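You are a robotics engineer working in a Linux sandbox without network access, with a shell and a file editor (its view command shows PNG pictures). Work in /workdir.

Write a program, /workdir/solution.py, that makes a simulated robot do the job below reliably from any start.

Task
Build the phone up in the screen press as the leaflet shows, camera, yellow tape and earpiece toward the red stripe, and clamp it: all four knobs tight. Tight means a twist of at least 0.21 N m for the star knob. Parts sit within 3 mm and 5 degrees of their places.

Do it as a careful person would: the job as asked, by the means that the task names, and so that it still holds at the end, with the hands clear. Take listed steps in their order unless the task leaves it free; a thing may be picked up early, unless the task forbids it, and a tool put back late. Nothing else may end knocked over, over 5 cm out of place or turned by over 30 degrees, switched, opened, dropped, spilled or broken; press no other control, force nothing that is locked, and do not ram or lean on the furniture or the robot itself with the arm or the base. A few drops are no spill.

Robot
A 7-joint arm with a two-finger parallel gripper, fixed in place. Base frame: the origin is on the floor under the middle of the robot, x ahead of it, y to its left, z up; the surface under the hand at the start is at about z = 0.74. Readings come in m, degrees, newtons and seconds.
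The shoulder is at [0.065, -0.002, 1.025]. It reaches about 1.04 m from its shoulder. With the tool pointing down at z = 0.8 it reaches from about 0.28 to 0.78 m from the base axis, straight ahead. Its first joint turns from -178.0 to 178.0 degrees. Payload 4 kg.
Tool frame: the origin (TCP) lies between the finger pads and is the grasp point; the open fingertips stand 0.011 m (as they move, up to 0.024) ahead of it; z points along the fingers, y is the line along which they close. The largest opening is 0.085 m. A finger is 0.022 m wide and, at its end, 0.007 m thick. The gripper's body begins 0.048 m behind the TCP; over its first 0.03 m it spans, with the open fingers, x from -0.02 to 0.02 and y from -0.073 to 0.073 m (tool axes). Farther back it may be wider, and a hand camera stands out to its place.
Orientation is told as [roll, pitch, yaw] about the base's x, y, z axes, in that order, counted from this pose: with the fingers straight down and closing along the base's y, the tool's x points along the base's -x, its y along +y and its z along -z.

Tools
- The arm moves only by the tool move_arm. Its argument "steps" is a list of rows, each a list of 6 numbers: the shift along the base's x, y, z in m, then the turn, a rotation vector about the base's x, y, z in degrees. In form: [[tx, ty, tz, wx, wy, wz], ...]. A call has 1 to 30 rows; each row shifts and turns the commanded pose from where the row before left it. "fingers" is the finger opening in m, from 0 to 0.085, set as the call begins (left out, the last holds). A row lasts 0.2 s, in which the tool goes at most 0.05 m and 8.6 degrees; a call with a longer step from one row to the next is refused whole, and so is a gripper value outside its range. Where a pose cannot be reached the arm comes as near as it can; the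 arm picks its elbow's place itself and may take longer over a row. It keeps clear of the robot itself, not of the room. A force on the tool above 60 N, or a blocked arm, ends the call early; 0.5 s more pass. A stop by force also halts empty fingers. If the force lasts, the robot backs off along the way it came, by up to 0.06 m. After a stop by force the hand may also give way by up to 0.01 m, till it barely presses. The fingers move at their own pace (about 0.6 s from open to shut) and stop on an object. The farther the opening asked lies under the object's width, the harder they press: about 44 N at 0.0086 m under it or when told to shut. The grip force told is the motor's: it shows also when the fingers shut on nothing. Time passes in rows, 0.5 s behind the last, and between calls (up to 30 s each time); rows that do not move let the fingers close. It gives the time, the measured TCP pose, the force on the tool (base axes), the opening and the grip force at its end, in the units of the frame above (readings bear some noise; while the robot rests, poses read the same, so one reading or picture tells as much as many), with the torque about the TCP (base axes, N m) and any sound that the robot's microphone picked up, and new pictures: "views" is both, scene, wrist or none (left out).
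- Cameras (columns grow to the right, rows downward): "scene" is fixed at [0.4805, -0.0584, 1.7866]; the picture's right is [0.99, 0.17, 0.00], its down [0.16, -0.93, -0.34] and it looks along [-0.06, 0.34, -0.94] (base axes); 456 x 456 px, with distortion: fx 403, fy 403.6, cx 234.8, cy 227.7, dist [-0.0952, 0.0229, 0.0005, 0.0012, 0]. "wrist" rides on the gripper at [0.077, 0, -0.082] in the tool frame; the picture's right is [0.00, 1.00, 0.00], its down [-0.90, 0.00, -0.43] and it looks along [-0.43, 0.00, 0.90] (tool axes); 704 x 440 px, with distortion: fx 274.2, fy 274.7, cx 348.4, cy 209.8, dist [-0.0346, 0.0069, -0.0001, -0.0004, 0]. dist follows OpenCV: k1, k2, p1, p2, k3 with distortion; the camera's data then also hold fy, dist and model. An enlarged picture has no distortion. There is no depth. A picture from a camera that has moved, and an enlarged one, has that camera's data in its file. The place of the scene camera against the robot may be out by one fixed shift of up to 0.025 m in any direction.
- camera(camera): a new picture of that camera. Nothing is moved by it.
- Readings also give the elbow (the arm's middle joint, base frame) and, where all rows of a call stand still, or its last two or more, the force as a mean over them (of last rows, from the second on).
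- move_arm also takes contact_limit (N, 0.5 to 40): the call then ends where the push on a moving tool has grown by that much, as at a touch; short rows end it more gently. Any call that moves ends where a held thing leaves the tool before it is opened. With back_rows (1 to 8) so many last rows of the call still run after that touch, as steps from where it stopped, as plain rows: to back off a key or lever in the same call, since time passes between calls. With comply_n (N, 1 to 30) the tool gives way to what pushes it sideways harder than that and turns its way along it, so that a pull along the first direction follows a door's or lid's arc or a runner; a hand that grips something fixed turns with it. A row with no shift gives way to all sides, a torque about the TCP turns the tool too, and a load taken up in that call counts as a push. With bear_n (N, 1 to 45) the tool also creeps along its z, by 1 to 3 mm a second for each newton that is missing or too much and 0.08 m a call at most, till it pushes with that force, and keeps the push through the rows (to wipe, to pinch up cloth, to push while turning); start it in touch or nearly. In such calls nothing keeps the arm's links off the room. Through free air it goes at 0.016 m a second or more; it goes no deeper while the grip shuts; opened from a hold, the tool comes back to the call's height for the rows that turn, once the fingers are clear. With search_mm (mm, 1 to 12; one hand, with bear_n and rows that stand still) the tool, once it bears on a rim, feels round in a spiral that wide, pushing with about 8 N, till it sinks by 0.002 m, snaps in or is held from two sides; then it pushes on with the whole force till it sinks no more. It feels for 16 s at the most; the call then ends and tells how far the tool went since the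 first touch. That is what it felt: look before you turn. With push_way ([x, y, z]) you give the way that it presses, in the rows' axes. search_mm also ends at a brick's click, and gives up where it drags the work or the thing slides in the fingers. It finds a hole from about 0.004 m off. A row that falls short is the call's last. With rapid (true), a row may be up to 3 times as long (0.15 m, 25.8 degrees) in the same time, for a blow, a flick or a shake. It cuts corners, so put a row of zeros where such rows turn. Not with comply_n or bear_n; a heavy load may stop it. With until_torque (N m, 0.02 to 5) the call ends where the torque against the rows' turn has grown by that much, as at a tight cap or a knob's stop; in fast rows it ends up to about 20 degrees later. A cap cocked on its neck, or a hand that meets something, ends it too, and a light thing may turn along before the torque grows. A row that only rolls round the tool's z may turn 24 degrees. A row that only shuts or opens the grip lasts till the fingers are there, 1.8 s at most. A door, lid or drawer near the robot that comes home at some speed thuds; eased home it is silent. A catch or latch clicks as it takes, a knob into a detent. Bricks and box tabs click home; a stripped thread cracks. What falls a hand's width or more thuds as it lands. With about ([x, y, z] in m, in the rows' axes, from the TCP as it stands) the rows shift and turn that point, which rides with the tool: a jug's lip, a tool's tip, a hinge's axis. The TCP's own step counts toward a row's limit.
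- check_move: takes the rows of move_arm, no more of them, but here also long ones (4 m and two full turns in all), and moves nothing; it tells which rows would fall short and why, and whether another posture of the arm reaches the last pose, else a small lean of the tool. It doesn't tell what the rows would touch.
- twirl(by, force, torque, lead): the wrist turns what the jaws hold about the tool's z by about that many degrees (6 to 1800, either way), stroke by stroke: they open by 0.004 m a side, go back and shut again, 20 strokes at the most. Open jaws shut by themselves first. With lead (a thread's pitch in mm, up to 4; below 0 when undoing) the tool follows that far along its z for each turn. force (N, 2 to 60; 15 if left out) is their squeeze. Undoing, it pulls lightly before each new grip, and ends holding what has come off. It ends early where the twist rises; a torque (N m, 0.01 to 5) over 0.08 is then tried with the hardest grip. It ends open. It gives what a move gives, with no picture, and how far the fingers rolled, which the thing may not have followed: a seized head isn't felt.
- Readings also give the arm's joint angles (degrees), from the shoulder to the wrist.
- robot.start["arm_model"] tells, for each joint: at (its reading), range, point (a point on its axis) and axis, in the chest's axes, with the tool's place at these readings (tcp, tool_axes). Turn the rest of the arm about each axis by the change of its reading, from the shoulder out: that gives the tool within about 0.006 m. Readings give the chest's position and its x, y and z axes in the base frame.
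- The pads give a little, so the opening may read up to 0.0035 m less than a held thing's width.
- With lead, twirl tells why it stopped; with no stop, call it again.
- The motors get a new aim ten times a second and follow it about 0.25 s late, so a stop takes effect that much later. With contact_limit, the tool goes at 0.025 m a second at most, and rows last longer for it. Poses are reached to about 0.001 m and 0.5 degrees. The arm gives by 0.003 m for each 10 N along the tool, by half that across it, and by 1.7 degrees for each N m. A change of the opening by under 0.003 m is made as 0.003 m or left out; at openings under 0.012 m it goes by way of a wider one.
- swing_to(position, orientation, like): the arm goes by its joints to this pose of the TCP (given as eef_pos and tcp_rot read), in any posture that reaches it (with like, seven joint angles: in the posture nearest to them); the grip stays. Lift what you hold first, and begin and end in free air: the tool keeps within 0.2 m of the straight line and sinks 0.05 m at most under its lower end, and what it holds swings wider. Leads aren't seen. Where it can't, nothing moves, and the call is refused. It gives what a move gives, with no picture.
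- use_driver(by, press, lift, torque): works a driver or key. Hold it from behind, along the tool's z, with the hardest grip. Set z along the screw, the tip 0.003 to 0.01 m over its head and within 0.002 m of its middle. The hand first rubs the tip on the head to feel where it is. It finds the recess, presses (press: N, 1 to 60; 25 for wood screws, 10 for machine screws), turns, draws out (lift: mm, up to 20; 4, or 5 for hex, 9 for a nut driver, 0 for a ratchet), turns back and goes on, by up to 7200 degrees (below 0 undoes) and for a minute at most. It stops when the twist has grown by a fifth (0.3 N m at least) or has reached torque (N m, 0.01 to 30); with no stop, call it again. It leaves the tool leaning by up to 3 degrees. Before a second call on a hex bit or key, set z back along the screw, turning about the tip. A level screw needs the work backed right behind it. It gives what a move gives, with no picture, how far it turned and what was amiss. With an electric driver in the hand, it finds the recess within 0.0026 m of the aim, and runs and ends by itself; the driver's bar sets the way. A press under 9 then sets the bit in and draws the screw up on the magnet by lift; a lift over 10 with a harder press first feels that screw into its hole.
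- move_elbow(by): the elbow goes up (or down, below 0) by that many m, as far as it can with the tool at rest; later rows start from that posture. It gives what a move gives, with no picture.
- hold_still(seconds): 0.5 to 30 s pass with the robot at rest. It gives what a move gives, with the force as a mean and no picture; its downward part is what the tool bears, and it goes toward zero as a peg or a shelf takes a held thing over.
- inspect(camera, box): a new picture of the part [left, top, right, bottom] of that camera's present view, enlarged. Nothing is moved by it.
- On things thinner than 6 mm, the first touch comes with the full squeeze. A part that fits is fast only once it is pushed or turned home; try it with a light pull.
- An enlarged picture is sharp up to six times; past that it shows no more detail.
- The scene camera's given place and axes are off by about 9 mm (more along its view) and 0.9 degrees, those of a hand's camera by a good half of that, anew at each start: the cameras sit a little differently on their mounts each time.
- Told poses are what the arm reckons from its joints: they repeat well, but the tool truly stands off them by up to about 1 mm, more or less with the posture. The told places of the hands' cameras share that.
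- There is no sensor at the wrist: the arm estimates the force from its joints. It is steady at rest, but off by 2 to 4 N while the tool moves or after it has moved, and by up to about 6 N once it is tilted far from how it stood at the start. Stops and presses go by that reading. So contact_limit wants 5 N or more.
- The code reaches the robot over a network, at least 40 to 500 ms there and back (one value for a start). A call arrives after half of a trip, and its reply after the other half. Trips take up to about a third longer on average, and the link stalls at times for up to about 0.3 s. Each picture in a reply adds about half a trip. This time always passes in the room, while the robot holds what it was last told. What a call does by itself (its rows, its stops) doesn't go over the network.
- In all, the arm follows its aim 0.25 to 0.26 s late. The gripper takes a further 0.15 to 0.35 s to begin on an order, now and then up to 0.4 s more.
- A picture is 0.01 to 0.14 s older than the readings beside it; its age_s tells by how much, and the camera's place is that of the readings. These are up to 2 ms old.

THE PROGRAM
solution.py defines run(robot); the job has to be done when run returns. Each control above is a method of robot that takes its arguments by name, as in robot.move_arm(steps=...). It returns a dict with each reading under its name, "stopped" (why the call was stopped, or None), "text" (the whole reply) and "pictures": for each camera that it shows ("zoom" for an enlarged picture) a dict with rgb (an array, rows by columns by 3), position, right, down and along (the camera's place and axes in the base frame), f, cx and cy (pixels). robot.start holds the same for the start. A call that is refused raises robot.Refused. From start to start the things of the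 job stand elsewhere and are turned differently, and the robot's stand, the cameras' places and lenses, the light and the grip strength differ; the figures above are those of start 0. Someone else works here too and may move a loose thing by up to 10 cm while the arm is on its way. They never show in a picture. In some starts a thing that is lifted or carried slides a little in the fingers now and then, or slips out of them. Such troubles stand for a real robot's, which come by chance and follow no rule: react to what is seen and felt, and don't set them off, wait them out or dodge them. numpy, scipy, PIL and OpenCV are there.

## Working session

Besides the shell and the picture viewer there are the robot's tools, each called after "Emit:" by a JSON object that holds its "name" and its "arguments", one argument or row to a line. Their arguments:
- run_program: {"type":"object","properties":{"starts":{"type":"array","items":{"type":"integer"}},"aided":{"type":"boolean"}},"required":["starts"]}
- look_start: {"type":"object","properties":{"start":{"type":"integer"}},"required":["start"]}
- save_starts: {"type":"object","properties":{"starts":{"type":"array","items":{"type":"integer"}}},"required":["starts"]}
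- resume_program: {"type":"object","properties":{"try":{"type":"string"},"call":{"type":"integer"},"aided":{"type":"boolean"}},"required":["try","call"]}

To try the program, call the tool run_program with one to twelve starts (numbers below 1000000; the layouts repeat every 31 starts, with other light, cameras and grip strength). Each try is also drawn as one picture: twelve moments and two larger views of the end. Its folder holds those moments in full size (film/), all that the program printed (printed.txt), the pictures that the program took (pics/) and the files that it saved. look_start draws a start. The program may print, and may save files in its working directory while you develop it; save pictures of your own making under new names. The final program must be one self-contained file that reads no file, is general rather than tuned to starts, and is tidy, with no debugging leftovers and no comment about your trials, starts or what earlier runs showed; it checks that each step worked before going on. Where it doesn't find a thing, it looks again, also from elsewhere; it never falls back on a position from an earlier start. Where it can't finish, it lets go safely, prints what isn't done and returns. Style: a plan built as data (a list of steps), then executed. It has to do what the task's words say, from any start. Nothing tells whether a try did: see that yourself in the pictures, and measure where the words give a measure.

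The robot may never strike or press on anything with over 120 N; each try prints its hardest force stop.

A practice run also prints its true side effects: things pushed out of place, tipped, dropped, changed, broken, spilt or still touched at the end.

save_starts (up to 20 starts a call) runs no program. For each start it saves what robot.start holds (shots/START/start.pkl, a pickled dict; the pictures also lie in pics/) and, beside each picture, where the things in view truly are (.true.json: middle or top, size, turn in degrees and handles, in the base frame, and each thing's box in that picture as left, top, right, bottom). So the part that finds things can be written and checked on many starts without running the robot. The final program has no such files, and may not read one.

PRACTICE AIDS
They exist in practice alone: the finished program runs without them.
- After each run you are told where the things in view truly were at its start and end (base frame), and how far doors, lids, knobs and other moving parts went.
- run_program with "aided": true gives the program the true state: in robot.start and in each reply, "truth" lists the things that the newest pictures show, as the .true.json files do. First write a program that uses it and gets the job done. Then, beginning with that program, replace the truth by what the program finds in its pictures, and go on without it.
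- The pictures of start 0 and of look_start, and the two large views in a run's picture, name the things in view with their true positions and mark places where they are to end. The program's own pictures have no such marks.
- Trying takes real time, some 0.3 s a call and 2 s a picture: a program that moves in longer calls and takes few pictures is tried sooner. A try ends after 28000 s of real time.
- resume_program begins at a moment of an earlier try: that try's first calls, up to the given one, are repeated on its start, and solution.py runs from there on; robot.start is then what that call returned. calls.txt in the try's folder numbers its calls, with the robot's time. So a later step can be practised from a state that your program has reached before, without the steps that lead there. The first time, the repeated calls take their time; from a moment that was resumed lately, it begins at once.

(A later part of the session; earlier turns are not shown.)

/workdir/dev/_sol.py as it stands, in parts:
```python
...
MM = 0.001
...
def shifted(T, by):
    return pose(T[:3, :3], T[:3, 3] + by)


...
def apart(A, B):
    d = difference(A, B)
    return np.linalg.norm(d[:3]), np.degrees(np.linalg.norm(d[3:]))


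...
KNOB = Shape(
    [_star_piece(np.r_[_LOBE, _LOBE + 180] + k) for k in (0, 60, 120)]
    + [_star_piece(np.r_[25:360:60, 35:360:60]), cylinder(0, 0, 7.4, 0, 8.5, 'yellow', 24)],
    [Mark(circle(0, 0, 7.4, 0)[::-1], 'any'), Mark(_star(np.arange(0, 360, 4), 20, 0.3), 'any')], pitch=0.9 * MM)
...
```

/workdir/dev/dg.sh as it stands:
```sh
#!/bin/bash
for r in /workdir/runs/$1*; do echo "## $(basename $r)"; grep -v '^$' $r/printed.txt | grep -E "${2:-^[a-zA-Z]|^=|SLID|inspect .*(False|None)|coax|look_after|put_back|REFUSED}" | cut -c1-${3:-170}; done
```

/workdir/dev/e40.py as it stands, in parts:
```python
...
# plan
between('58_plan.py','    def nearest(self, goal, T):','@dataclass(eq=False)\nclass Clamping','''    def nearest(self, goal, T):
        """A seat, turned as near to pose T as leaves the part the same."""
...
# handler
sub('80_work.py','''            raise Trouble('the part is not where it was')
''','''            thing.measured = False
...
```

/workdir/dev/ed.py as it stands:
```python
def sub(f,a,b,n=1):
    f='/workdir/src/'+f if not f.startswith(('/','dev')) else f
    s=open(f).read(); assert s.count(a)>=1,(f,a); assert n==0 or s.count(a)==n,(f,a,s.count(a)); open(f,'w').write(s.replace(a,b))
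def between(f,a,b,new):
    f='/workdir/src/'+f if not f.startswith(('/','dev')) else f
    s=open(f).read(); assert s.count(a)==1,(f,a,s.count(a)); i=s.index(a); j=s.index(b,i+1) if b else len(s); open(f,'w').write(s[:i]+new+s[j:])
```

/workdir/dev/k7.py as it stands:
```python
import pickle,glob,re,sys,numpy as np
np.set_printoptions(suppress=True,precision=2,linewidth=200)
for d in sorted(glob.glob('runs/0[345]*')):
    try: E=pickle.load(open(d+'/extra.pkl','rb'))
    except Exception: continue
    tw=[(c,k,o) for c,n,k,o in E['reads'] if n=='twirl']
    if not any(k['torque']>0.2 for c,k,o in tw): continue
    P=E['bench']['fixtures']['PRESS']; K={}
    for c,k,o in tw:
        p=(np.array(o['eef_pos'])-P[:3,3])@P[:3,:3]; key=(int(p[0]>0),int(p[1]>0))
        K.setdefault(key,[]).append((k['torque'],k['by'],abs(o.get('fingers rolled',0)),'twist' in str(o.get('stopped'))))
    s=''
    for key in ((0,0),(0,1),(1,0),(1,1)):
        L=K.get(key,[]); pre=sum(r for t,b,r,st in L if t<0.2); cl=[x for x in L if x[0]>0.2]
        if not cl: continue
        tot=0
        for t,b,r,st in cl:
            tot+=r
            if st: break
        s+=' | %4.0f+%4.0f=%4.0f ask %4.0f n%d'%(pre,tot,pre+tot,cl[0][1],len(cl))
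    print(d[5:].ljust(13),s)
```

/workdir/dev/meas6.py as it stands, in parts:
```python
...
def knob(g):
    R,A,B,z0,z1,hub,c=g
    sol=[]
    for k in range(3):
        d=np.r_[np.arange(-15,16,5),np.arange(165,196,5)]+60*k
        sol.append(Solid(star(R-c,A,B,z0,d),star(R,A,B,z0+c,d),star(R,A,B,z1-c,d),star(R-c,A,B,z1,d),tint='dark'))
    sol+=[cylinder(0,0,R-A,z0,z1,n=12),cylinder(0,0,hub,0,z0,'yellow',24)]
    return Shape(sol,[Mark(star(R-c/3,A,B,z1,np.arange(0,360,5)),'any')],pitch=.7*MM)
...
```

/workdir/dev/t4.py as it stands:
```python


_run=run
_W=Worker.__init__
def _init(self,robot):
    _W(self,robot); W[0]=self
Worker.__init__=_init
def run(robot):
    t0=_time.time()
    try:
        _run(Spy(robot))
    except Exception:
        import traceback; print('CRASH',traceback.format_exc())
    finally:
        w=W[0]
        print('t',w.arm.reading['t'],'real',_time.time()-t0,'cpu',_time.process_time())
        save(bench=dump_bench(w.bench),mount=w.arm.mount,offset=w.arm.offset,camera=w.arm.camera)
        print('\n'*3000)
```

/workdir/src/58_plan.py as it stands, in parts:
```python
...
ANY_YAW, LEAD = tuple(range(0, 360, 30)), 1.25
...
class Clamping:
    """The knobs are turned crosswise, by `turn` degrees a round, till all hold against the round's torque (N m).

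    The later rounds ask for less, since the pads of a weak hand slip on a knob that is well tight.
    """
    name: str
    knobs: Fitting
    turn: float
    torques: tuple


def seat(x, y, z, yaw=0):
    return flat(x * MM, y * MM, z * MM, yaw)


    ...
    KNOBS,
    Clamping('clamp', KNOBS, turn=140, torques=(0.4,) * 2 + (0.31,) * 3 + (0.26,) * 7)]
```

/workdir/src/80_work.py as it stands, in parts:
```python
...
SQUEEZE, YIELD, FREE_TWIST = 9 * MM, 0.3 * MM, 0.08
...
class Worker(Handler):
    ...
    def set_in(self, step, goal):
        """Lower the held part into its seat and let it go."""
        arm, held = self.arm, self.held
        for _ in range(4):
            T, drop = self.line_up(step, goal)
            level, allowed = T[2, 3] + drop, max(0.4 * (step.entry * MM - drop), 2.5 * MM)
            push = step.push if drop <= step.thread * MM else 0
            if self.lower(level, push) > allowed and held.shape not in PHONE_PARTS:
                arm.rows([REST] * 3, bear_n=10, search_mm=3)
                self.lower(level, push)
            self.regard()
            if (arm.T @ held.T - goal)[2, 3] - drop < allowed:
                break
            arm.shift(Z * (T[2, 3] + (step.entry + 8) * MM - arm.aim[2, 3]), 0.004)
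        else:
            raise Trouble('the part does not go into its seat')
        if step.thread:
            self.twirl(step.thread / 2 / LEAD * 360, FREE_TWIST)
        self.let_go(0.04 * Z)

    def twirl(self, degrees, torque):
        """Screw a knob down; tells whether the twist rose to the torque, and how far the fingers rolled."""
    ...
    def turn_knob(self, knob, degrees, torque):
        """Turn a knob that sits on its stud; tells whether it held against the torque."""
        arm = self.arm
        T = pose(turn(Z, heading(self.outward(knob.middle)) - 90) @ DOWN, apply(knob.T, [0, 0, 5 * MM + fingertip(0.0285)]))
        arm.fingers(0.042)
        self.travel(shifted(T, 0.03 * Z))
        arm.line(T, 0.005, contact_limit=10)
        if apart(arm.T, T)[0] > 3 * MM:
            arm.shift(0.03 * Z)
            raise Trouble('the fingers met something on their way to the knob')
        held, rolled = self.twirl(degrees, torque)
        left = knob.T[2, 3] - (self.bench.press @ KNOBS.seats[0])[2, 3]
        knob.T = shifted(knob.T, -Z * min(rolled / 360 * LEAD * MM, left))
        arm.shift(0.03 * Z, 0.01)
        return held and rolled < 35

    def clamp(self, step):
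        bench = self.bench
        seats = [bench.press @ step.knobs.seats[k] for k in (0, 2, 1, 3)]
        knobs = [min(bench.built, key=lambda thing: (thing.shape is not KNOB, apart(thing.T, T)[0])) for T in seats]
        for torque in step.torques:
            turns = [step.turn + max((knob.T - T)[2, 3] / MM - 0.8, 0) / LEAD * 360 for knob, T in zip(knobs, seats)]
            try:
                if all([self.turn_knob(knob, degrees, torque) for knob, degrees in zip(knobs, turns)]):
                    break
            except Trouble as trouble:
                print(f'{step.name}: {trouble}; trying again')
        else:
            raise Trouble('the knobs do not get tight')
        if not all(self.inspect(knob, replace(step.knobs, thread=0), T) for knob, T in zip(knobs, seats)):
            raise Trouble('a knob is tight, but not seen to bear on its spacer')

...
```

```bash
cd /workdir; cat src/60_bench.py; cat dev/ed.py
```

```text
# ---------------------------------------------------------------- what is known of the bench

FLAT_PARTS = {HOUSING: 1, BOARD: 1, BATTERY: 1, SCREEN: 1, PAD: 1, BAR: 2}
PHONE_PARTS, SMALL_PARTS = (HOUSING, BOARD, BATTERY, SCREEN, PAD), (STOP, KNOB, SPACER)
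BLOBS = {STOP: (6, 110, 1400), KNOB: (10, 190, 1900), SPACER: (3, 130, 1100)}
ROUGH = {STOP: cylinder(0, 0, 15, -12, 12), KNOB: cylinder(0, 0, 17, -12, 14), SPACER: cylinder(0, 0, 12, -12, 6)}


@dataclass(eq=False)
class Thing:
    """A part. Until it is `measured`, a small part's pose tells no more than its place.

    The part with the least `doubt` is taken first. `tries` counts the attempts since it was last lifted.
    """
    shape: Shape
    T: np.ndarray
    measured: bool = False
    doubt: float = 0.0
    tries: int = 0

    @property
    def rough(self):
        return self.shape in ROUGH and not self.measured

    @property
    def middle(self):
        return self.T[:3, 3] if self.rough else apply(self.T, self.shape.middle)

    @property
    def solids(self):
        return [ROUGH[self.shape]] if self.rough else self.shape.solids


class Bench:
    """The table, the fixtures on it, the loose parts and those that are built in.

    `duds` are places that only seemed to hold a part, and `spots` bare places to set one down on.
    `failed_grips` and `set_downs` are remembered so that a new try goes another way.
    """

    def __init__(self, shoulder):
        self.shoulder, self.level, self.outline = shoulder, TABLE_LEVEL, None
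        self.fixtures, self.loose, self.built = {}, [], []
        self.duds, self.spots, self.failed_grips, self.set_downs = [], [], [], []

    @property
    def press(self):
        return self.fixtures[PRESS]

    def guide(self, step):
        return next((thing for thing in self.built if thing.shape is step.guide), Thing(PRESS, self.press))

    def vacant(self, step):
        """The seats of a step that have no part yet."""
        return [T for T in (self.guide(step).T @ place for place in step.seats)
                if not any(thing.shape is step.shape and gap(thing.T[:3, 3], T[:3, 3]) < 0.02 for thing in self.built)]

    def inland(self, points):
        """How far points lie inside the table's edge."""
        return reduce(np.minimum, (-a * points[..., 0] - b * points[..., 1] - c for a, b, c in self.outline))

    def bodies(self, but=None):
        fixed = [(solid, T) for shape, T in self.fixtures.items() for solid in shape.solids]
        return fixed + [(solid, thing.T) for thing in self.built + self.loose
                        if thing is not but and not thing.rough for solid in thing.solids]

    def firm(self, but=None):
        """The obstacles that must not be touched."""
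        result = [Box(pose(p=(0, 0, self.level - 1)), np.array([3, 3, 1.0]))]
        for shape, T in self.fixtures.items():
            if shape is LEAFLET:
                result += boxes([block(-216, 216, 0, 345, -40, 3)], T @ LEAFLET_LEAN)
                result += boxes([block(-216, 216, 160, 260, 0, 150), block(-216, 216, 10, 260, 0, 6)], T)
            else:
                result += boxes(shape.solids, T)
        for thing in self.built + [thing for thing in self.loose if thing.shape in FLAT_PARTS]:
            if thing is not but:
                result += boxes(thing.solids, thing.T)
        return result

    def movable(self, but=None):
        return [box for thing in self.loose if thing is not but and thing.shape in SMALL_PARTS
                for box in boxes(thing.solids, thing.T)]

    def ground(self, point):
        """The height of what a thing at this place lies on."""
        heights = [self.level]
        supports = [(shape, T) for shape, T in self.fixtures.items() if shape is not LEAFLET]
        supports += [(thing.shape, thing.T) for thing in self.built if thing.shape in FLAT_PARTS]
        for shape, T in supports:
            for box in boxes(shape.solids, T) if gap(T[:3, 3], point) < shape.radius else ():
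                if box.half[:2].min() > 8 * MM and (np.abs(apply(inv(box.T), point))[:2] < box.half[:2]).all():
                    heights.append(box.T[2, 3] + box.half[2])
        return max(heights)

    def chart(self, views, middle, half, cell=2 * MM, height=14 * MM, screens=()):
        """A chart of a place, and which of its cells are free table top."""
        leaflet = placed(LEAFLET, self.fixtures[LEAFLET]) if LEAFLET in self.fixtures else []
        chart = Chart(views, np.r_[middle[:2], self.level + height], half, cell, leaflet + list(screens))
        near = np.linalg.norm((chart.points - self.shoulder)[..., :2], axis=-1) < REACH
        if self.outline is None:
            _, labels, stats, _ = cv2.connectedComponentsWithStats(np.uint8(chart.shares['table'] > 0.6))
            table = (labels > 0) & (stats[labels, 4] * cell ** 2 > 0.02)
            if not table.any():
                raise Trouble('the table is not in sight')
            edge = table & (cv2.erode(np.uint8(table), None, borderValue=0) == 0)
            self.outline = ConvexHull(chart.points[edge][:, :2]).equations
        return chart, near & chart.seen & (self.inland(chart.points) > -12 * MM)

    def find_fixtures(self, views):
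        chart, free = self.chart(views, self.shoulder, REACH + 0.1, 2.5 * MM)
        for shape in (LEAFLET, PRESS, TRAY, RACK):
            T, score = chart.find(shape.pattern, free)
            if score > 0.6 and not (shape is PRESS and PRESS in self.fixtures):
                T[2, 3] = self.level + (PRESS_HEIGHT * MM if shape is PRESS else 0)
                if shape is not PRESS:
                    T = fit(shape, T, views, (10, 5, 2), belief(T, (8, 8, 0.1), (0.01, 0.01, 3)), self.bodies()).T
                self.fixtures[shape] = T
                taken = (T @ flat(0, 0.5), 215, 500) if shape is LEAFLET else (T, 95, 66)
                free &= ~chart.inside(*taken)

    def find_flat(self, shape, chart, free, but=None):
        """The likeliest place of a flat part in a chart, or None."""
        for thing in self.built + self.loose:
            if thing.shape in FLAT_PARTS and thing is not but:
                free = free & ~chart.inside(thing.T, *(thing.shape.points.max(0)[:2] / MM))
        T, score = chart.find(shape.pattern, free & (self.inland(chart.points) > 0.02))
        T[2, 3] = self.level + REST_HEIGHT * MM
        return Thing(shape, T) if score > 0.6 else None

    def missing(self, shape):
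        """How many parts of a shape are not accounted for."""
        return FLAT_PARTS.get(shape, 4) - sum(thing.shape is shape for thing in self.built + self.loose)

    def add_blobs(self, shape, chart, paint, ground, bare):
        """List the blobs of paint with the size of a small part and ground around them, as far as parts are missing."""
        core, least, most = BLOBS[shape]
        mask = cv2.morphologyEx(np.uint8(paint > 0.5), cv2.MORPH_OPEN, disc(core * MM / chart.cell))
        count, labels = cv2.connectedComponents(mask)
        found = []
        for blob in (labels == k for k in range(1, count)):
            middle, area = chart.points[blob].mean(0), blob.sum() * (chart.cell / MM) ** 2
            away = np.linalg.norm(chart.points - middle, axis=-1) / MM
            ring = (away > 21) & (away < 27) & bare
            quality = (paint[blob].mean() * ground[ring].sum() / max(ring.sum(), 1)
                       * min(self.inland(middle) / 0.03 + 0.7, 1)
                       * 0.75 ** sum(kind is shape and gap(place, middle) < 0.02 for kind, place in self.duds))
            listed = any(gap(thing.middle, middle) < 17 * MM for thing in self.loose
                         if thing.shape is shape or (thing.shape, shape) == (KNOB, SPACER))
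            if least < area < most and away[blob].max() < 35 and quality > 0.35 and not listed:
                found.append((quality, middle))
        for quality, middle in sorted(found, key=lambda blob: -blob[0])[:max(self.missing(shape), 0)]:
            in_the_way = self.ground(middle) > self.level + REST_HEIGHT * MM
            self.loose.append(Thing(shape, flat(*middle[:2], self.ground(middle) + 12 * MM), doubt=1 - quality - in_the_way))

    def find_small(self, chart, free):
        """Add the small parts that lie on the table, the tray or the rack."""
        bare = ~chart.inside(self.press, 99, 70) & ~chart.inside(self.press, 118, 15)
        for thing in self.built + self.loose:
            if thing.shape in FLAT_PARTS:
                bare &= ~chart.inside(thing.T, *(thing.shape.points.max(0)[:2] / MM + 4))
        for shape in SMALL_PARTS:
            paint = chart.shares[SMALL_PAINTS[shape][0]] * (free & bare)
            self.add_blobs(shape, chart, paint, chart.shares['ground'] + chart.shares['blue'], bare)

    def find_strays(self, shape, views):
        """Add the small parts of a shape that have fallen on the press or on the parts that wait on the tray."""
        alike = [thing for thing in self.built + self.loose
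                 if thing.shape is shape or (thing in self.loose and thing.shape in (HOUSING, BOARD, BATTERY, KNOB))]
        screens = [(solid, thing.T) for thing in alike for solid in thing.solids]
        for place in (self.fixtures[fixture] for fixture in (PRESS, TRAY) if fixture in self.fixtures):
            if self.missing(shape) > 0:
                chart, free = self.chart(views, place[:3, 3], 0.17, height=0.032, screens=screens)
                paint = chart.shares['dim' if shape is KNOB else SMALL_PAINTS[shape][0]] * free
                self.add_blobs(shape, chart, paint, 0.6 * (1 - paint), free)

    def refresh(self, views, middle, half=0.14):
        """Bring the list of the small parts about a place up to date."""
        for thing in [thing for thing in self.loose if thing.shape in SMALL_PARTS and gap(thing.middle, middle) < half]:
            spot, _ = self.chart(views, thing.middle, 9 * MM, height=thing.middle[2] - self.level)
            if spot.seen.all() and sum(spot.shares[paint] for paint in SMALL_PAINTS[thing.shape]).mean() < 0.25:
                self.loose.remove(thing)
        self.find_small(*self.chart(views, middle, half))

    def find_parts(self, views):
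        """List anew all parts that are not built in, and the bare spots to set one down on."""
        chart, free = self.chart(views, self.shoulder, REACH)
        self.loose = []
        for shape in FLAT_PARTS:
            home = self.fixtures.get(RACK if shape is BAR else TRAY)
            areas = [free] if home is None else [free & chart.inside(home, 150, 150), free]
            for _ in range(self.missing(shape)):
                thing = next(filter(None, (self.find_flat(shape, chart, area) for area in areas)), None)
                self.loose += [thing] if thing else []
        self.find_small(chart, free)
        for shape in {TRAY, RACK} & set(self.fixtures):
            for ledge in boxes(shape.solids[1:], self.fixtures[shape]):
                free &= ~chart.inside(ledge.T, *ledge.half[:2] / MM + 5)
        room = np.maximum(*(cv2.distanceTransform(cv2.medianBlur(np.uint8(free & (chart.shares[paint] > 0.5)), 5),
                                                  cv2.DIST_L2, 5) for paint in ('table', 'wood')))
        self.spots = [(point, space) for point, space in zip(chart.points[::10, ::10].reshape(-1, 3),
                                                             room[::10, ::10].ravel() * chart.cell) if space > 0.03]

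    def awkwardness(self, point, space):
        """How bad a place is for a part to lie on, given the free space around it."""
        leaflet = apply(inv(self.fixtures[LEAFLET]), point)[:2] if LEAFLET in self.fixtures else np.ones(2)
        beside = np.linalg.norm(np.maximum(np.abs(leaflet - [0, 0.13]) - [0.21, 0.13], 0))
        return (abs(gap(point, self.shoulder) - 0.53) * 2 + max(0.08 - space, 0) * 10 + max(0.2 - beside, 0) * 2
                + max(0.12 - self.inland(point), 0) * 3)

    def way_out(self, thing):
        """The short shift that takes a part to a better place, with nothing in its way."""
        body = apply(thing.T, part_skin(thing.shape))
        body = body[body[:, 2] > body[:, 2].min() + 2 * MM]
        tall = [box for box in self.firm(thing) + self.movable(thing) if box.T[2, 3] + box.half[2] > body[:, 2].min()]
        now = clearance(body, tall)

        def cost(way):
            jammed = now - min(clearance(body + share * way, tall) for share in (0.15, 0.4, 0.7))
            return self.awkwardness(thing.middle + way, clearance(body + way, tall, 0.08)) + 200 * max(jammed, 0)

        return min(circle(0, 0, 28, 0, 24), key=cost)

    def bare_spots(self, thing):
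        """A few places to set a part down on, with room for the hand on all sides, the best first."""
        def cost(spot):
            point, space = spot
            space = min([space] + [gap(point, other.middle) - other.shape.radius
                                   for other in self.loose if other is not thing])
            return self.awkwardness(point, space) + 0.3 * gap(point, self.press[:3, 3]) + 0.2 * gap(point, thing.middle)

        chosen = []
        for point, _ in sorted(self.spots, key=cost):
            if len(chosen) < 4 and all(gap(point, other) > 0.05 for other in chosen):
                chosen.append(np.r_[point[:2], self.ground(point)])
        return chosen


def sub(f,a,b,n=1):
    f='/workdir/src/'+f if not f.startswith(('/','dev')) else f
    s=open(f).read(); assert s.count(a)>=1,(f,a); assert n==0 or s.count(a)==n,(f,a,s.count(a)); open(f,'w').write(s.replace(a,b))
def between(f,a,b,new):
    f='/workdir/src/'+f if not f.startswith(('/','dev')) else f
    s=open(f).read(); assert s.count(a)==1,(f,a,s.count(a)); i=s.index(a); j=s.index(b,i+1) if b else len(s); open(f,'w').write(s[:i]+new+s[j:])
```

```bash
cd /workdir; cat src/65_move.py src/70_find.py src/90_run.py
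```

```text
# ---------------------------------------------------------------- getting about and looking

OPEN = 0.085


class Scout:
    """Takes the hand about the bench without touching anything, and measures with its camera."""

    def __init__(self, robot):
        self.arm = Arm(robot)
        self.bench = Bench(self.arm.chain.shoulder)
        self.held = None

    def outward(self, point):
        return unit((point - self.bench.shoulder) * [1, 1, 0])

    def hull(self):
        """Points on the hand and on what it holds, in the tool's frame."""
        points = [hand_skin(self.arm.opening)]
        if self.held:
            points.append(apply(self.held.T, part_skin(self.held.shape)))
        return np.vstack(points)

    def aloft(self, azimuth, out=0.52):
        """A pose high over the bench, with the wrist in the middle of its range."""
        return pose(turn(Z, azimuth - 90) @ DOWN,
                    self.bench.shoulder * [1, 1, 0] + turn(Z, azimuth) @ [out, 0, self.bench.level + 0.3])

    def travel(self, goal):
        """Swing to a pose, by the lowest route that is clear and passes over any part that is not listed."""
        arm, chain = self.arm, self.arm.chain
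        points, obstacles = self.hull(), self.bench.firm() + self.bench.movable()

        def room(T):
            at = apply(T, points)
            return np.array([clearance(at, obstacles), at[:, 2].min() - self.bench.level])

        ends = [(T, room(T) - 3 * MM) for T in (arm.T, goal)]

        def clear(a, b, widening):
            for T in map(chain.forward, chain.way(a, b, 2.5)):
                needs = [near + widening * apart(T, end)[0] for end, near in ends]
                if (room(T) < np.min(needs + [[14 * MM, 45 * MM]], 0)).any():
                    return False
            return True

        def raised(T, by):
            options = (shifted(T, by * (Z - back * self.outward(T[:3, 3]))) for back in (0, 0.5, 1, 2))
            return next((T for T in options if chain.posture(T) is not None), T)

        routes = [[]]
        for by in (0.03, 0.06, 0.1, 0.15):
            routes += [[raised(goal, by)], [raised(arm.T, by)], [raised(arm.T, by), raised(goal, by)]]
        hubs = [self.aloft(heading(self.outward(T[:3, 3])), 0.45) for T in (arm.T, goal)]
        routes += [hubs, [raised(arm.T, 0.08)] + hubs + [raised(goal, 0.08)]]
        for widening, route in product((np.array([0.3, 0.5]), np.array([0.03, 0.2])), routes):
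            postures = [chain.posture(T) for T in route + [goal]]
            if all(q is not None for q in postures) and all(
                    clear(a, b, widening) for a, b in zip([arm.joints] + postures, postures)):
                for T, joints in zip(route + [goal], postures):
                    if not arm.swing(T, joints):
                        raise Trouble('the arm was stopped on its way')
                return
        raise Blocked('no clear way for the arm')

    def spread(self):
        """Open the hand wide, so that the fingers hide little."""
        if self.arm.opening < OPEN - 5 * MM:
            self.arm.fingers(OPEN)

    def look_at(self, target, distances, earlier=(), leans=(0, 20, 35)):
        """Go where the empty hand sees the target, from another side than the earlier views did."""
        arm, out = self.arm, self.outward(target)
        options = []
        for distance, lean, yaw in product(distances, leans, range(-180, 180, 20)):
            T = arm.looking(target, distance, turn(np.cross(out, Z), lean) @ turn(Z, heading(out) + yaw) @ DOWN)
            joints = arm.chain.posture(T, 2)
            if joints is not None:
                eye = (T @ arm.camera)[:3, 3]
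                spread = min([angle(eye - target, view.eye - target) for view in earlier] + [48])
                cost = (np.abs(joints - arm.joints).max() / 25 + abs(lean) / 4 + (distance - distances[0]) * 100
                        + max(angle(eye - target, Z) - 35, 0) / 2 - spread / 2)
                options.append((cost, len(options), T, eye))
        points, obstacles = np.vstack([hand_skin(0.02), hand_skin(OPEN)]), self.bench.firm() + self.bench.movable()
        tall = placed(LEAFLET, self.bench.fixtures[LEAFLET]) if LEAFLET in self.bench.fixtures else []
        for _, _, T, eye in sorted(options):
            hidden = any(solid.hides(apply(inv(at), eye), apply(inv(at), [target])).any() for solid, at in tall)
            if not hidden and clearance(apply(T, points), obstacles) > 15 * MM:
                self.travel(T)
                return self.spread()
        raise Blocked('no place to look from')

    def sweep(self, out=0.52):
        """Pictures from above, to both sides for as far as the table goes."""
        first, views = 18 * round(heading(self.outward(self.arm.T[:3, 3])) / 18), []
        for step in (18, -18):
            for azimuth in np.arange(first + min(step, 0), np.sign(step) * 91, step):
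                self.travel(self.aloft(azimuth, out))
                self.spread()
                views.append(self.arm.picture())
                ahead = apply(flat(*self.bench.shoulder[:2], self.bench.level, azimuth - 8 + step / 2),
                              [(r, y, 0) for r in np.arange(0.4, 0.8, 0.02) for y in (-0.02, 0, 0.02)])
                seen = views[-1].sample(paints(views[-1])[..., 0], views[-1].project(ahead)[None])
                if seen.mean() < 0.03 and abs(azimuth - first) > 20:
                    break
        return views

    def calibrate(self):
        """Find the camera's true place on the hand, and the press's, from pictures of the press."""
        arm, bench = self.arm, self.bench
        views, found = [], []
        for leans in ((0, 10, 20),) * 4 + ((25, 30, 15),) * 2 + ((-20, -10, 15),):
            self.look_at(bench.press[:3, 3], (0.26, 0.3), views, leans)
            views.append(arm.zoom(apply(bench.press, PRESS.points), 0.02))
            starts = (shifted(bench.press, depth * MM * views[-1].T[:3, 2]) for depth in (-14, -7, 0, 7, 14))
            result = best_of(locate(PRESS, T, views[-1:], 24, belief(T, (15, 15, 8), (1, 1, 3))) for T in starts)
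            if result.score > 0.75:
                found.append(match(PRESS, result.T, views[-1], 0.6 * MM))
        if len(found) < 4:
            raise Trouble('the press is not seen well enough')

        def errors(d):
            for view in views:
                view.T = view.told @ nudged(arm.mount, d[:6])
            press = nudged(bench.press, d[6:])
            level = press[2, :2] / np.radians(0.01)
            return np.r_[np.concatenate([m.errors(press) * m.weights for m in found]) / (0.3 * MM), level,
                         d[:3] / (5 * MM), d[3:6] / np.radians(0.6)]

        d = least_squares(errors, np.zeros(12), loss='soft_l1', x_scale=MM).x
        arm.mount, bench.fixtures[PRESS] = nudged(arm.mount, d[:6]), levelled(nudged(bench.press, d[6:]))
        bench.level = bench.press[2, 3] - PRESS_HEIGHT * MM

    def survey(self):
        """Find the fixtures and the parts."""
        arm, bench, views = self.arm, self.bench, []
        for out in (0.52, 0.62, 0.42):
            views += self.sweep(out)
            bench.outline, bench.fixtures = None, {}
            bench.find_fixtures(views)
            if PRESS in bench.fixtures:
                break
        else:
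            raise Trouble('the press is not in sight')
        self.calibrate()
        arm.reconcile()
        for view in views:
            view.T = view.told @ arm.mount
        bench.fixtures = {PRESS: bench.press}
        bench.find_fixtures(views)
        bench.find_parts(views)


class Finder(Scout):
    """Finds a part and measures how it lies."""

    def close_up(self, thing, border=0.006):
        if thing.shape in SMALL_PARTS:
            return self.arm.zoom(thing.middle + rect(-22, 22, -22, 22, 0), 0)
        return self.arm.zoom(apply(thing.T, thing.shape.points), border)

    def find(self, shape):
        """A loose part of this shape, measured."""
        bench, sweeps = self.bench, [0.52, 0.64, 0.42]
        while True:
            things = [thing for thing in bench.loose if thing.shape is shape]
            if things:
                thing = min(things, key=lambda each: each.doubt + 0.3 * each.tries + gap(each.middle, self.arm.T[:3, 3]) / 4)
                if self.examine(thing):
                    return thing
            elif sweeps:
                views = self.sweep(sweeps.pop(0))
                bench.find_parts(views)
                if shape in SMALL_PARTS:
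                    bench.find_strays(shape, views)
            else:
                raise Hopeless('the part is nowhere in sight')

    def examine(self, thing):
        """Measure a part, or else strike it off the list; tells whether it is there."""
        try:
            if self.examine_small(thing) if thing.shape in SMALL_PARTS else self.examine_flat(thing):
                return True
        except Blocked as trouble:
            print(f'looking for a part: {trouble}')
        if thing in self.bench.loose:
            self.bench.loose.remove(thing)
            self.bench.duds.append((thing.shape, thing.middle))
        return False

    def examine_small(self, thing):
        """Measure a small part and its close neighbours; tells whether it is there."""
        bench, views = self.bench, {thing: []}
        for count in range(1, 5):
            self.look_at(thing.middle, (0.17, 0.21), views[thing])
            if count == 1:
                bench.refresh([self.arm.picture()], thing.middle)
                if thing not in bench.loose:
                    return False
                views.update({other: [] for other in bench.loose if other.rough and gap(other.middle, thing.middle) < 0.05})
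            for each in views:
                views[each].append(self.close_up(each))
            if count > 1 and self.identify(thing, views[thing], 0.06 if count < 4 else 0):
                for other in list(views)[1:]:
                    self.identify(other, views[other], 0.03)
                return True
        return False

    def identify(self, thing, views, lead):
        """Set a small part's pose from its pictures, if they leave no doubt of it."""
        bench, shape = self.bench, thing.shape
        result, ahead = recognise(shape, views, thing.middle, bench.ground, bench.bodies(thing))
        if result.score < 0.6 or ahead < lead:
            return False
        T, rest = result.T, rest_of(shape, result.T)[0]
        if apart(T, rest)[1] < 5:
            foot = lowest(shape, rest)
            rest = shifted(rest, Z * np.clip(bench.ground(foot) - foot[2], -1.5 * MM, 1.5 * MM))
            T = fit(shape, rest, views, (1, 0.5), belief(rest, (2, 2, 0.03), (0.05, 0.05, 5)), bench.bodies(thing), 0.5).T
        thing.T, thing.measured = canonical(shape, T), True
        return True

    def examine_flat(self, thing):
        """Look for a flat part where its colours show and where it was last; tells whether it is there."""
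        bench, places = self.bench, [(thing.T, 0.04)]
        self.look_at(thing.middle, (0.22, 0.26))
        found = bench.find_flat(thing.shape, *bench.chart([self.arm.picture()], thing.middle, 0.19), thing)
        if found:
            places.insert(thing.measured, (found.T, 0.02))
        for number, (place, border) in enumerate(places):
            thing.T, views = place, []
            for count in range(1, 5):
                if number or count > 1:
                    self.look_at(thing.middle, (0.19, 0.23), views)
                views.append(self.close_up(thing, border))
                T = self.place_flat(thing, views, 0.7 if count < 3 else 0.55) if count > 1 else None
                if T is not None:
                    thing.T, thing.measured = self.laid(thing.shape, T, views, bench.bodies(thing)), True
                    return True
        return False

    def place_flat(self, thing, views, needed):
        """A flat part's pose in its pictures, or None. It lies level as a rule, but may have fallen askew."""
        bench, shape, others = self.bench, thing.shape, self.bench.bodies(thing)
        twins = [other.middle for other in bench.built + bench.loose if other.shape is shape and other is not thing]

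        def guess(height, yaw):
            return flat(*thing.T[:2, 3], bench.level + height * MM, heading(thing.T[:3, 0]) + yaw)

        def worth(result):
            return result.trust * all(np.linalg.norm(apply(result.T, shape.middle) - twin) > 8 * MM for twin in twins)

        starts = [guess(height, yaw) for height in (REST_HEIGHT, WOOD_HEIGHT, 0) for yaw in (0, 180)]
        fits = [locate(shape, T, views, 8, belief(T, (6, 6, 3), (3, 3, 6)), others, (-3, 0, 3))
                for T in starts + [thing.T] * thing.measured]
        levels = [(bench.ground(thing.middle + way) - bench.level) / MM for way in circle(0, 0, 40, 0, 8)]
        for end in (0, 180):
            if max(map(worth, fits)) < 0.72:
                askew = product(np.arange(min(levels), max(levels) + 25, 8), range(end - 24, end + 25, 3))
                fits += hunt(shape, [guess(height, yaw) for height, yaw in askew], views, 30, others)
        best = max(fits, key=worth)
        return best.T if worth(best) > needed else None

    def laid(self, shape, T, views, others):
        """A flat part's pose, made level and set on its support where it is close to that."""
        level = min((self.bench.level + height * MM for height in (REST_HEIGHT, WOOD_HEIGHT, 0)),
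                    key=lambda z: abs(z - T[2, 3]))
        if angle(T[:3, 2], Z) > 2 or abs(level - T[2, 3]) > 1.5 * MM:
            return T
        T = flat(*T[:2, 3], level, heading(T[:3, 0]))
        return fit(shape, T, views, (1, 0.5), belief(T, (2, 2, 0.03), (0.02, 0.02, 3)), others, 0.5).T


def run(robot):
    worker, steps = Worker(robot), list(PLAN)
    try:
        while steps:
            worker.do(steps[0])
            print('done:', steps.pop(0).name)
    except (Trouble, robot.Refused) as trouble:
        print(f'stopped: {trouble}')
        print('not done:', ', '.join(step.name for step in steps))
    worker.retire()
```

```bash
cd /workdir; cp -r src old/src_051; cd dev; python3 - <<'E'
from ed import *
sub('60_bench.py','''    The part with the least `doubt` is taken first. `tries` counts the attempts since it was last lifted.
''','''    The part with the least `doubt` is taken first. `tries` counts the attempts since it was last lifted,
    and `wound` the degrees by which a knob has been turned onto its stud.
''')
sub('60_bench.py','''    tries: int = 0

''','''    tries: int = 0
    wound: float = 0.0

''')
sub('80_work.py','''            self.twirl(step.thread / 2 / LEAD * 360, FREE_TWIST)''','''            held.thing.wound = self.twirl(step.thread / 2 / LEAD * 360, FREE_TWIST)[1]''')
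sub('80_work.py','''        knob.T = shifted(knob.T, -Z * min(rolled / 360 * LEAD * MM, left))
''','''        knob.T, knob.wound = shifted(knob.T, -Z * min(rolled / 360 * LEAD * MM, left)), knob.wound + rolled
''')
between('80_work.py','    def clamp(self, step):','        for torque in step.torques','''    def free_turn(self, knob, goal, step):
        """How far a knob can be run down freely. The count of its turns is trusted if the pictures bear it out."""
        seen, counted = (knob.T - goal)[2, 3] / MM, step.knobs.thread - knob.wound / 360 * LEAD
        left = counted if -0.9 < counted - seen < 0.6 else seen - 0.6
        return max(left - step.gap, 0) / LEAD * 360

    def clamp(self, step):
        bench = self.bench
        seats = [bench.press @ step.knobs.seats[k] for k in (0, 2, 1, 3)]
        knobs = [min(bench.built, key=lambda thing: (thing.shape is not KNOB, apart(thing.T, T)[0])) for T in seats]
''')
sub('80_work.py','''[step.turn + max((knob.T - T)[2, 3] / MM - 0.8, 0) / LEAD * 360 for knob, T in zip(knobs, seats)]''','''[step.turn + self.free_turn(knob, T, step) for knob, T in zip(knobs, seats)]''')
between('58_plan.py','''    """The knobs are turned crosswise''','\n\ndef seat','''    """The knobs are turned crosswise, round by round, till all hold against the round's torque (N m).

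    Within `gap` mm of its spacer a knob gets only `turn` degrees a round, so that the bars stay level.
    The later rounds ask for less, since the pads of a weak hand slip on a knob that is well tight.
    """
    name: str
    knobs: Fitting
    gap: float
    turn: float
    torques: tuple
''')
sub('58_plan.py',"turn=140, torques=(0.4,) * 2 + (0.31,) * 3 + (0.26,) * 7)]","gap=0.65, turn=70, torques=(0.4,) * 4 + (0.31,) * 3 + (0.26,) * 10)]")
E
cd ..; dev/build.sh dev/rec.py dev/t4.py; grep -n "1019\|1020\|1021" runs/051_start163/calls.txt | cut -c1-200 | head
```

```text
2521 solution.py
512:512 1020.7 s move_arm
1019:1019 2291.6 s inspect
1020:1020 2294.7 s move_arm
1021:1021 2295.9 s move_arm
```

Emit:
{"name": "run_program", "arguments": {
  "starts": [163,131,5,235,223,155]
}}

```text
start 163: the program ran to its end; ended at 2944 s after 1189 calls; force stops 0; side effects: none; picture: runs/052_start163/film.png
truly, at the start (base frame, m): gold phone housing middle [0.196, 0.454, 0.76], turned -39.0 degrees; blue logic board middle [0.102, 0.571, 0.758], turned -39.0 degrees; flat phone battery middle [0.171, 0.656, 0.758], turned -39.0 degrees; new phone screen middle [0.253, 0.524, 0.758], turned -39.0 degrees; orange pressure pad middle [0.31, 0.593, 0.76], turned -39.0 degrees; blue corner stop middle [0.668, 0.178, 0.759], turned -59.0 degrees; blue corner stop middle [0.576, -0.054, 0.751], turned 135.0 degrees; blue corner stop middle [0.77, 0.091, 0.751], turned 113.0 degrees; blue corner stop middle [0.628, -0.03, 0.751], turned -156.0 degrees; clamp bar middle [0.553, 0.26, 0.761], turned -45.0 degrees; clamp bar middle [0.593, 0.22, 0.761], turned -45.0 degrees; yellow spacer middle [0.436, 0.535, 0.745], turned 69.0 degrees;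 yellow spacer middle [0.358, 0.221, 0.745], turned 67.0 degrees; yellow spacer middle [0.583, 0.383, 0.745], turned 99.0 degrees; yellow spacer middle [0.419, 0.132, 0.753], turned 115.0 degrees; star knob middle [0.456, 0.459, 0.75], turned -68.0 degrees
truly, at the end (base frame, m): gold phone housing middle [0.404, 0.361, 0.762], turned -45.0 degrees; new phone screen middle [0.403, 0.36, 0.767], turned -45.0 degrees; orange pressure pad middle [0.403, 0.36, 0.774], turned 135.0 degrees; blue corner stop middle [0.466, 0.337, 0.76], turned -45.0 degrees; blue corner stop middle [0.38, 0.424, 0.76], turned 45.0 degrees; blue corner stop middle [0.34, 0.384, 0.76], turned 135.0 degrees; blue corner stop middle [0.426, 0.297, 0.76], turned -135.0 degrees; clamp bar middle [0.426, 0.338, 0.783], turned -45.0 degrees; clamp bar middle [0.381, 0.383, 0.783], turned 135.0 degrees; yellow spacer middle [0.459, 0.371, 0.793], turned -81.0 degrees; yellow spacer middle [0.414, 0.416, 0.793], turned 167.0 degrees; star knob middle [0.459, 0.371, 0.808], turned 110.0 degrees; star knob middle [0.347, 0.35, 0.808], turned 54.0 degrees; star knob middle [0.414, 0.416, 0.808], turned -156.0 degrees; star knob middle [0.393, 0.305, 0.808], turned -10.0 degrees; press leaflet middle [0.559, 0.606, 0.873], turned -45.0 degrees

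start 131: the program ran to its end; ended at 2898 s after 1387 calls; force stops 0; side effects: none; picture: runs/052_start131/film.png
truly, at the start (base frame, m): gold phone housing middle [0.254, 0.357, 0.76], turned -46.0 degrees; blue logic board middle [0.173, 0.483, 0.758], turned -46.0 degrees; flat phone battery middle [0.252, 0.56, 0.758], turned -46.0 degrees; new phone screen middle [0.319, 0.419, 0.758], turned -46.0 degrees; orange pressure pad middle [0.383, 0.482, 0.76], turned -46.0 degrees; blue corner stop middle [0.515, -0.011, 0.751], turned -27.0 degrees; blue corner stop middle [0.405, 0.176, 0.751], turned 58.0 degrees; blue corner stop middle [0.843, 0.049, 0.759], turned 104.0 degrees; blue corner stop middle [0.489, 0.162, 0.746], turned 155.0 degrees; clamp bar middle [0.624, 0.189, 0.761], turned -45.0 degrees; clamp bar middle [0.663, 0.15, 0.761], turned -45.0 degrees; yellow spacer middle [0.467, 0.07, 0.75], turned 53.0 degrees; yellow spacer middle [0.755, 0.103, 0.753], turned -35.0 degrees; yellow spacer middle [0.753, -0.164, 0.745], turned -167.0 degrees; yellow spacer middle [0.769, -0.042, 0.749], turned -134.0 degrees; star knob middle [0.796, -0.106, 0.75], turned 129.0 degrees
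truly, at the end (base frame, m): gold phone housing middle [0.473, 0.289, 0.762], turned -45.0 degrees; new phone screen middle [0.474, 0.29, 0.767], turned -45.0 degrees; orange pressure pad middle [0.474, 0.29, 0.774], turned 135.0 degrees; blue corner stop middle [0.537, 0.267, 0.76], turned -46.0 degrees; blue corner stop middle [0.41, 0.313, 0.76], turned 135.0 degrees; blue corner stop middle [0.497, 0.227, 0.76], turned -134.0 degrees; blue corner stop middle [0.451, 0.353, 0.76], turned 46.0 degrees; clamp bar middle [0.451, 0.313, 0.783], turned -45.0 degrees; clamp bar middle [0.496, 0.267, 0.783], turned 135.0 degrees; yellow spacer middle [0.53, 0.301, 0.793], turned 34.0 degrees; yellow spacer middle [0.485, 0.346, 0.793], turned 166.0 degrees; yellow spacer middle [0.464, 0.235, 0.793], turned -135.0 degrees; star knob middle [0.463, 0.234, 0.808], turned -155.0 degrees; star knob middle [0.418, 0.279, 0.808], turned -156.0 degrees; star knob middle [0.484, 0.346, 0.808], turned -95.0 degrees; star knob middle [0.53, 0.3, 0.808], turned 145.0 degrees

start 5: the program ran to its end; ended at 2949 s after 1343 calls; force stops 0; side effects: none; picture: runs/052_start5/film.png
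truly, at the start (base frame, m): gold phone housing middle [0.19, 0.412, 0.76], turned -40.0 degrees; blue logic board middle [0.097, 0.529, 0.758], turned -40.0 degrees; flat phone battery middle [0.167, 0.613, 0.758], turned -40.0 degrees; new phone screen middle [0.248, 0.481, 0.758], turned -40.0 degrees; orange pressure pad middle [0.306, 0.55, 0.76], turned -40.0 degrees; blue corner stop middle [0.649, 0.001, 0.759], turned 133.0 degrees; blue corner stop middle [0.299, 0.267, 0.751], turned 19.0 degrees; blue corner stop middle [0.427, 0.098, 0.751], turned -120.0 degrees; blue corner stop middle [0.538, 0.337, 0.746], turned -143.0 degrees; clamp bar middle [0.553, 0.26, 0.761], turned -45.0 degrees; clamp bar middle [0.593, 0.221, 0.761], turned -45.0 degrees; yellow spacer middle [0.772, 0.16, 0.753], turned -142.0 degrees; yellow spacer middle [0.651, 0.139, 0.753], turned 4.0 degrees; yellow spacer middle [0.724, 0.017, 0.745], turned -17.0 degrees; yellow spacer middle [0.739, 0.32, 0.745], turned -4.0 degrees; star knob middle [0.677, 0.3, 0.754], turned 138.0 degrees
truly, at the end (base frame, m): gold phone housing middle [0.404, 0.36, 0.762], turned -45.0 degrees; new phone screen middle [0.403, 0.361, 0.767], turned -45.0 degrees; orange pressure pad middle [0.403, 0.361, 0.774], turned -45.0 degrees; blue corner stop middle [0.466, 0.337, 0.76], turned -44.0 degrees; blue corner stop middle [0.38, 0.424, 0.76], turned 45.0 degrees; blue corner stop middle [0.427, 0.298, 0.76], turned -135.0 degrees; blue corner stop middle [0.34, 0.384, 0.76], turned 135.0 degrees; clamp bar middle [0.426, 0.339, 0.783], turned 135.0 degrees; clamp bar middle [0.38, 0.383, 0.783], turned -45.0 degrees; yellow spacer middle [0.393, 0.306, 0.793], turned -79.0 degrees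; yellow spacer middle [0.459, 0.371, 0.793], turned 168.0 degrees; yellow spacer middle [0.413, 0.417, 0.793], turned -100.0 degrees; star knob middle [0.392, 0.305, 0.808], turned -97.0 degrees; star knob middle [0.347, 0.35, 0.808], turned -95.0 degrees; star knob middle [0.459, 0.371, 0.808], turned 173.0 degrees; star knob middle [0.414, 0.416, 0.808], turned -156.0 degrees

start 235: the program ran to its end; ended at 3098 s after 1393 calls; force stops 0; side effects: none; picture: runs/052_start235/film.png
truly, at the start (base frame, m): gold phone housing middle [0.27, 0.382, 0.76], turned -42.0 degrees; blue logic board middle [0.18, 0.502, 0.758], turned -42.0 degrees; flat phone battery middle [0.253, 0.585, 0.758], turned -42.0 degrees; new phone screen middle [0.329, 0.45, 0.758], turned -42.0 degrees; orange pressure pad middle [0.389, 0.517, 0.76], turned -42.0 degrees; blue corner stop middle [0.673, -0.135, 0.751], turned -78.0 degrees; blue corner stop middle [0.577, 0.296, 0.75], turned -105.0 degrees; blue corner stop middle [0.442, 0.121, 0.746], turned 20.0 degrees; blue corner stop middle [0.672, 0.02, 0.759], turned -41.0 degrees; clamp bar middle [0.624, 0.189, 0.761], turned -45.0 degrees; clamp bar middle [0.663, 0.15, 0.761], turned -45.0 degrees; yellow spacer middle [0.5, 0.432, 0.745], turned -89.0 degrees; yellow spacer middle [0.848, -0.098, 0.745], turned -54.0 degrees; yellow spacer middle [0.571, 0.099, 0.753], turned -119.0 degrees; yellow spacer middle [0.882, 0.117, 0.745], turned 79.0 degrees; star knob middle [0.601, 0.334, 0.75], turned 96.0 degrees
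truly, at the end (base frame, m): gold phone housing middle [0.474, 0.289, 0.762], turned -45.0 degrees; new phone screen middle [0.474, 0.29, 0.767], turned -45.0 degrees; orange pressure pad middle [0.474, 0.29, 0.774], turned -45.0 degrees; blue corner stop middle [0.497, 0.227, 0.76], turned -134.0 degrees; blue corner stop middle [0.41, 0.313, 0.76], turned 135.0 degrees; blue corner stop middle [0.537, 0.266, 0.76], turned -46.0 degrees; blue corner stop middle [0.45, 0.353, 0.76], turned 45.0 degrees; clamp bar middle [0.452, 0.313, 0.783], turned 135.0 degrees; clamp bar middle [0.496, 0.267, 0.783], turned -45.0 degrees; yellow spacer middle [0.484, 0.346, 0.793], turned 41.0 degrees; yellow spacer middle [0.529, 0.3, 0.793], turned 6.0 degrees; yellow spacer middle [0.418, 0.279, 0.793], turned -18.0 degrees; yellow spacer middle [0.464, 0.234, 0.793], turned -62.0 degrees; star knob middle [0.484, 0.346, 0.808], turned 29.0 degrees; star knob middle [0.463, 0.234, 0.808], turned 12.0 degrees; star knob middle [0.418, 0.279, 0.808], turned -27.0 degrees

start 223: the program ran to its end; ended at 2409 s after 1164 calls; force stops 0; side effects: none; picture: runs/052_start223/film.png
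truly, at the start (base frame, m): gold phone housing middle [0.179, 0.429, 0.76], turned -45.0 degrees; blue logic board middle [0.096, 0.553, 0.758], turned -45.0 degrees; flat phone battery middle [0.174, 0.631, 0.758], turned -45.0 degrees; new phone screen middle [0.243, 0.492, 0.758], turned -45.0 degrees; orange pressure pad middle [0.306, 0.556, 0.76], turned -45.0 degrees; blue corner stop middle [0.76, 0.176, 0.759], turned 96.0 degrees; blue corner stop middle [0.631, -0.1, 0.751], turned 56.0 degrees; blue corner stop middle [0.613, 0.145, 0.759], turned -138.0 degrees; blue corner stop middle [0.713, 0.008, 0.751], turned 30.0 degrees; clamp bar middle [0.553, 0.26, 0.761], turned -45.0 degrees; clamp bar middle [0.593, 0.22, 0.761], turned -45.0 degrees; yellow spacer middle [0.443, 0.478, 0.745], turned 149.0 degrees; yellow spacer middle [0.656, 0.159, 0.753], turned -16.0 degrees; yellow spacer middle [0.292, 0.334, 0.745], turned -175.0 degrees; yellow spacer middle [0.486, 0.414, 0.745], turned 34.0 degrees; star knob middle [0.536, 0.372, 0.75], turned 11.0 degrees
truly, at the end (base frame, m): gold phone housing middle [0.403, 0.36, 0.762], turned -45.0 degrees; new phone screen middle [0.402, 0.361, 0.767], turned -45.0 degrees; orange pressure pad middle [0.403, 0.36, 0.774], turned -44.0 degrees; blue corner stop middle [0.427, 0.297, 0.76], turned -136.0 degrees; blue corner stop middle [0.34, 0.384, 0.761], turned 135.0 degrees; blue corner stop middle [0.466, 0.337, 0.76], turned -45.0 degrees; blue corner stop middle [0.379, 0.424, 0.761], turned 44.0 degrees; clamp bar middle [0.427, 0.337, 0.783], turned -45.0 degrees; clamp bar middle [0.381, 0.383, 0.783], turned -45.0 degrees; yellow spacer middle [0.459, 0.371, 0.793], turned -62.0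 degrees; yellow spacer middle [0.393, 0.305, 0.793], turned 47.0 degrees; yellow spacer middle [0.414, 0.416, 0.793], turned 68.0 degrees; yellow spacer middle [0.348, 0.35, 0.793], turned 175.0 degrees; star knob middle [0.459, 0.371, 0.808], turned 84.0 degrees; star knob middle [0.414, 0.416, 0.808], turned -96.0 degrees; star knob middle [0.347, 0.35, 0.808], turned 143.0 degrees

start 155: the program ran to its end; ended at 2507 s after 1178 calls; force stops 0; side effects: none; picture: runs/052_start155/film.png
truly, at the start (base frame, m): gold phone housing middle [0.224, 0.453, 0.76], turned -53.0 degrees; blue logic board middle [0.16, 0.588, 0.758], turned -53.0 degrees; flat phone battery middle [0.248, 0.654, 0.758], turned -53.0 degrees; new phone screen middle [0.296, 0.507, 0.758], turned -53.0 degrees; orange pressure pad middle [0.368, 0.561, 0.76], turned -53.0 degrees; blue corner stop middle [0.686, 0.339, 0.751], turned 125.0 degrees; blue corner stop middle [0.725, -0.015, 0.751], turned -98.0 degrees; blue corner stop middle [0.44, 0.233, 0.746], turned -54.0 degrees; blue corner stop middle [0.728, 0.164, 0.759], turned -168.0 degrees; clamp bar middle [0.624, 0.26, 0.761], turned -45.0 degrees; clamp bar middle [0.663, 0.22, 0.761], turned -45.0 degrees; yellow spacer middle [0.537, 0.495, 0.745], turned -157.0 degrees; yellow spacer middle [0.615, 0.454, 0.745], turned -51.0 degrees; yellow spacer middle [0.54, 0.049, 0.745], turned 53.0 degrees; yellow spacer middle [0.472, 0.114, 0.745], turned 92.0 degrees; star knob middle [0.893, 0.102, 0.75], turned -105.0 degrees
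truly, at the end (base frame, m): gold phone housing middle [0.474, 0.361, 0.762], turned -45.0 degrees; new phone screen middle [0.473, 0.36, 0.767], turned -44.0 degrees; orange pressure pad middle [0.474, 0.361, 0.774], turned -45.0 degrees; blue corner stop middle [0.45, 0.424, 0.76], turned 45.0 degrees; blue corner stop middle [0.41, 0.384, 0.761], turned 134.0 degrees; blue corner stop middle [0.537, 0.337, 0.76], turned -45.0 degrees; blue corner stop middle [0.497, 0.297, 0.76], turned -135.0 degrees; clamp bar middle [0.452, 0.383, 0.783], turned 135.0 degrees; clamp bar middle [0.496, 0.338, 0.783], turned 135.0 degrees; yellow spacer middle [0.53, 0.371, 0.793], turned -166.0 degrees; yellow spacer middle [0.485, 0.416, 0.793], turned 71.0 degrees; yellow spacer middle [0.464, 0.305, 0.793], turned -90.0 degrees; star knob middle [0.53, 0.371, 0.808], turned -4.0 degrees; star knob middle [0.418, 0.35, 0.808], turned 25.0 degrees; star knob middle [0.463, 0.305, 0.808], turned -11.0 degrees; star knob middle [0.484, 0.416, 0.808], turned -158.0 degrees
```

```bash
cd /workdir; ls runs | tail -6; N=$(ls runs | tail -1 | cut -c1-3); dev/dg.sh $N '^[a-zA-Z]{2}[^n]|^t |^done: clamp$|not done|inspect .*(False|None)|coax|dislodge|put_back|left the tool|Error' 200 | cut -c1-220 | head -120; sed -i "s#runs/0\[345\]\*#runs/'+sys.argv[1]+'*#" dev/k7.py; python3 dev/k7.py $N
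```

```text
052_start131
052_start155
052_start163
052_start223
052_start235
052_start5
## 052_start131
corner stops: the part does not sit in the fingers as it should; trying again
 put_back #193 p52 
done: clamp
t 2897.8 real 1351.6197085380554 cpu 116.777293649
## 052_start155
spacers: the part is not where it was; trying again
done: clamp
t 2506.6 real 1117.930059671402 cpu 92.464847099
## 052_start163
   #576 swing_to {} -> the held thing left the tool; the commanded pose is now the measured one [477.6 334.  850.7] F [-2.5, 7.8, 0.3] M [-0.53, -0.07, -0.06] op 11.2  
clamp bars: the part slipped out of the fingers; trying again
done: clamp
t 2943.3 real 1261.1053655147552 cpu 98.850143616
## 052_start223
corner stops: the part is not where it was; trying again
done: clamp
t 2409.1 real 1128.831797361374 cpu 92.374097826
## 052_start235
   #741 swing_to {} -> the held thing left the tool; the commanded pose is now the measured one [614.8 198.6 822.9] F [0.6, -0.7, -0.4] M [0.16, -0.16, 0.14] op 11.1  
clamp bars: the part slipped out of the fingers; trying again
done: clamp
t 3098.1 real 1358.4890248775482 cpu 126.787523676
## 052_start5
corner stops: the part is not where it was; trying again
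corner stops: the part is not where it was; trying again
done: clamp
t 2948.7 real 1261.9842200279236 cpu 103.094184909
052_start131   |  922+ 925=1847 ask  804 n5 |  920+ 947=1867 ask  806 n5 |  922+ 885=1807 ask  804 n5 |  922+ 891=1813 ask  804 n5
052_start155   |  920+ 903=1823 ask  806 n3 |  922+ 875=1797 ask  804 n3 |  922+ 900=1822 ask  804 n3 |  910+ 897=1807 ask  816 n3
052_start163   |  922+ 911=1833 ask  804 n4 |  910+ 908=1818 ask  816 n4 |  922+ 901=1823 ask  804 n4 |  920+ 903=1823 ask  806 n4
052_start223   |  922+ 891=1813 ask  804 n4 |  910+ 923=1833 ask  816 n4 |  922+ 901=1823 ask  804 n4 |  920+ 903=1823 ask  806 n4
052_start235   |  922+ 885=1807 ask  804 n3 |  920+ 877=1797 ask  806 n3 |  922+ 885=1807 ask  804 n3 |  922+ 885=1807 ask  804 n3
052_start5     |  922+ 876=1798 ask  804 n3 |  910+ 887=1797 ask  816 n3 |  922+ 901=1823 ask  804 n3 |  920+ 903=1823 ask  806 n3
```

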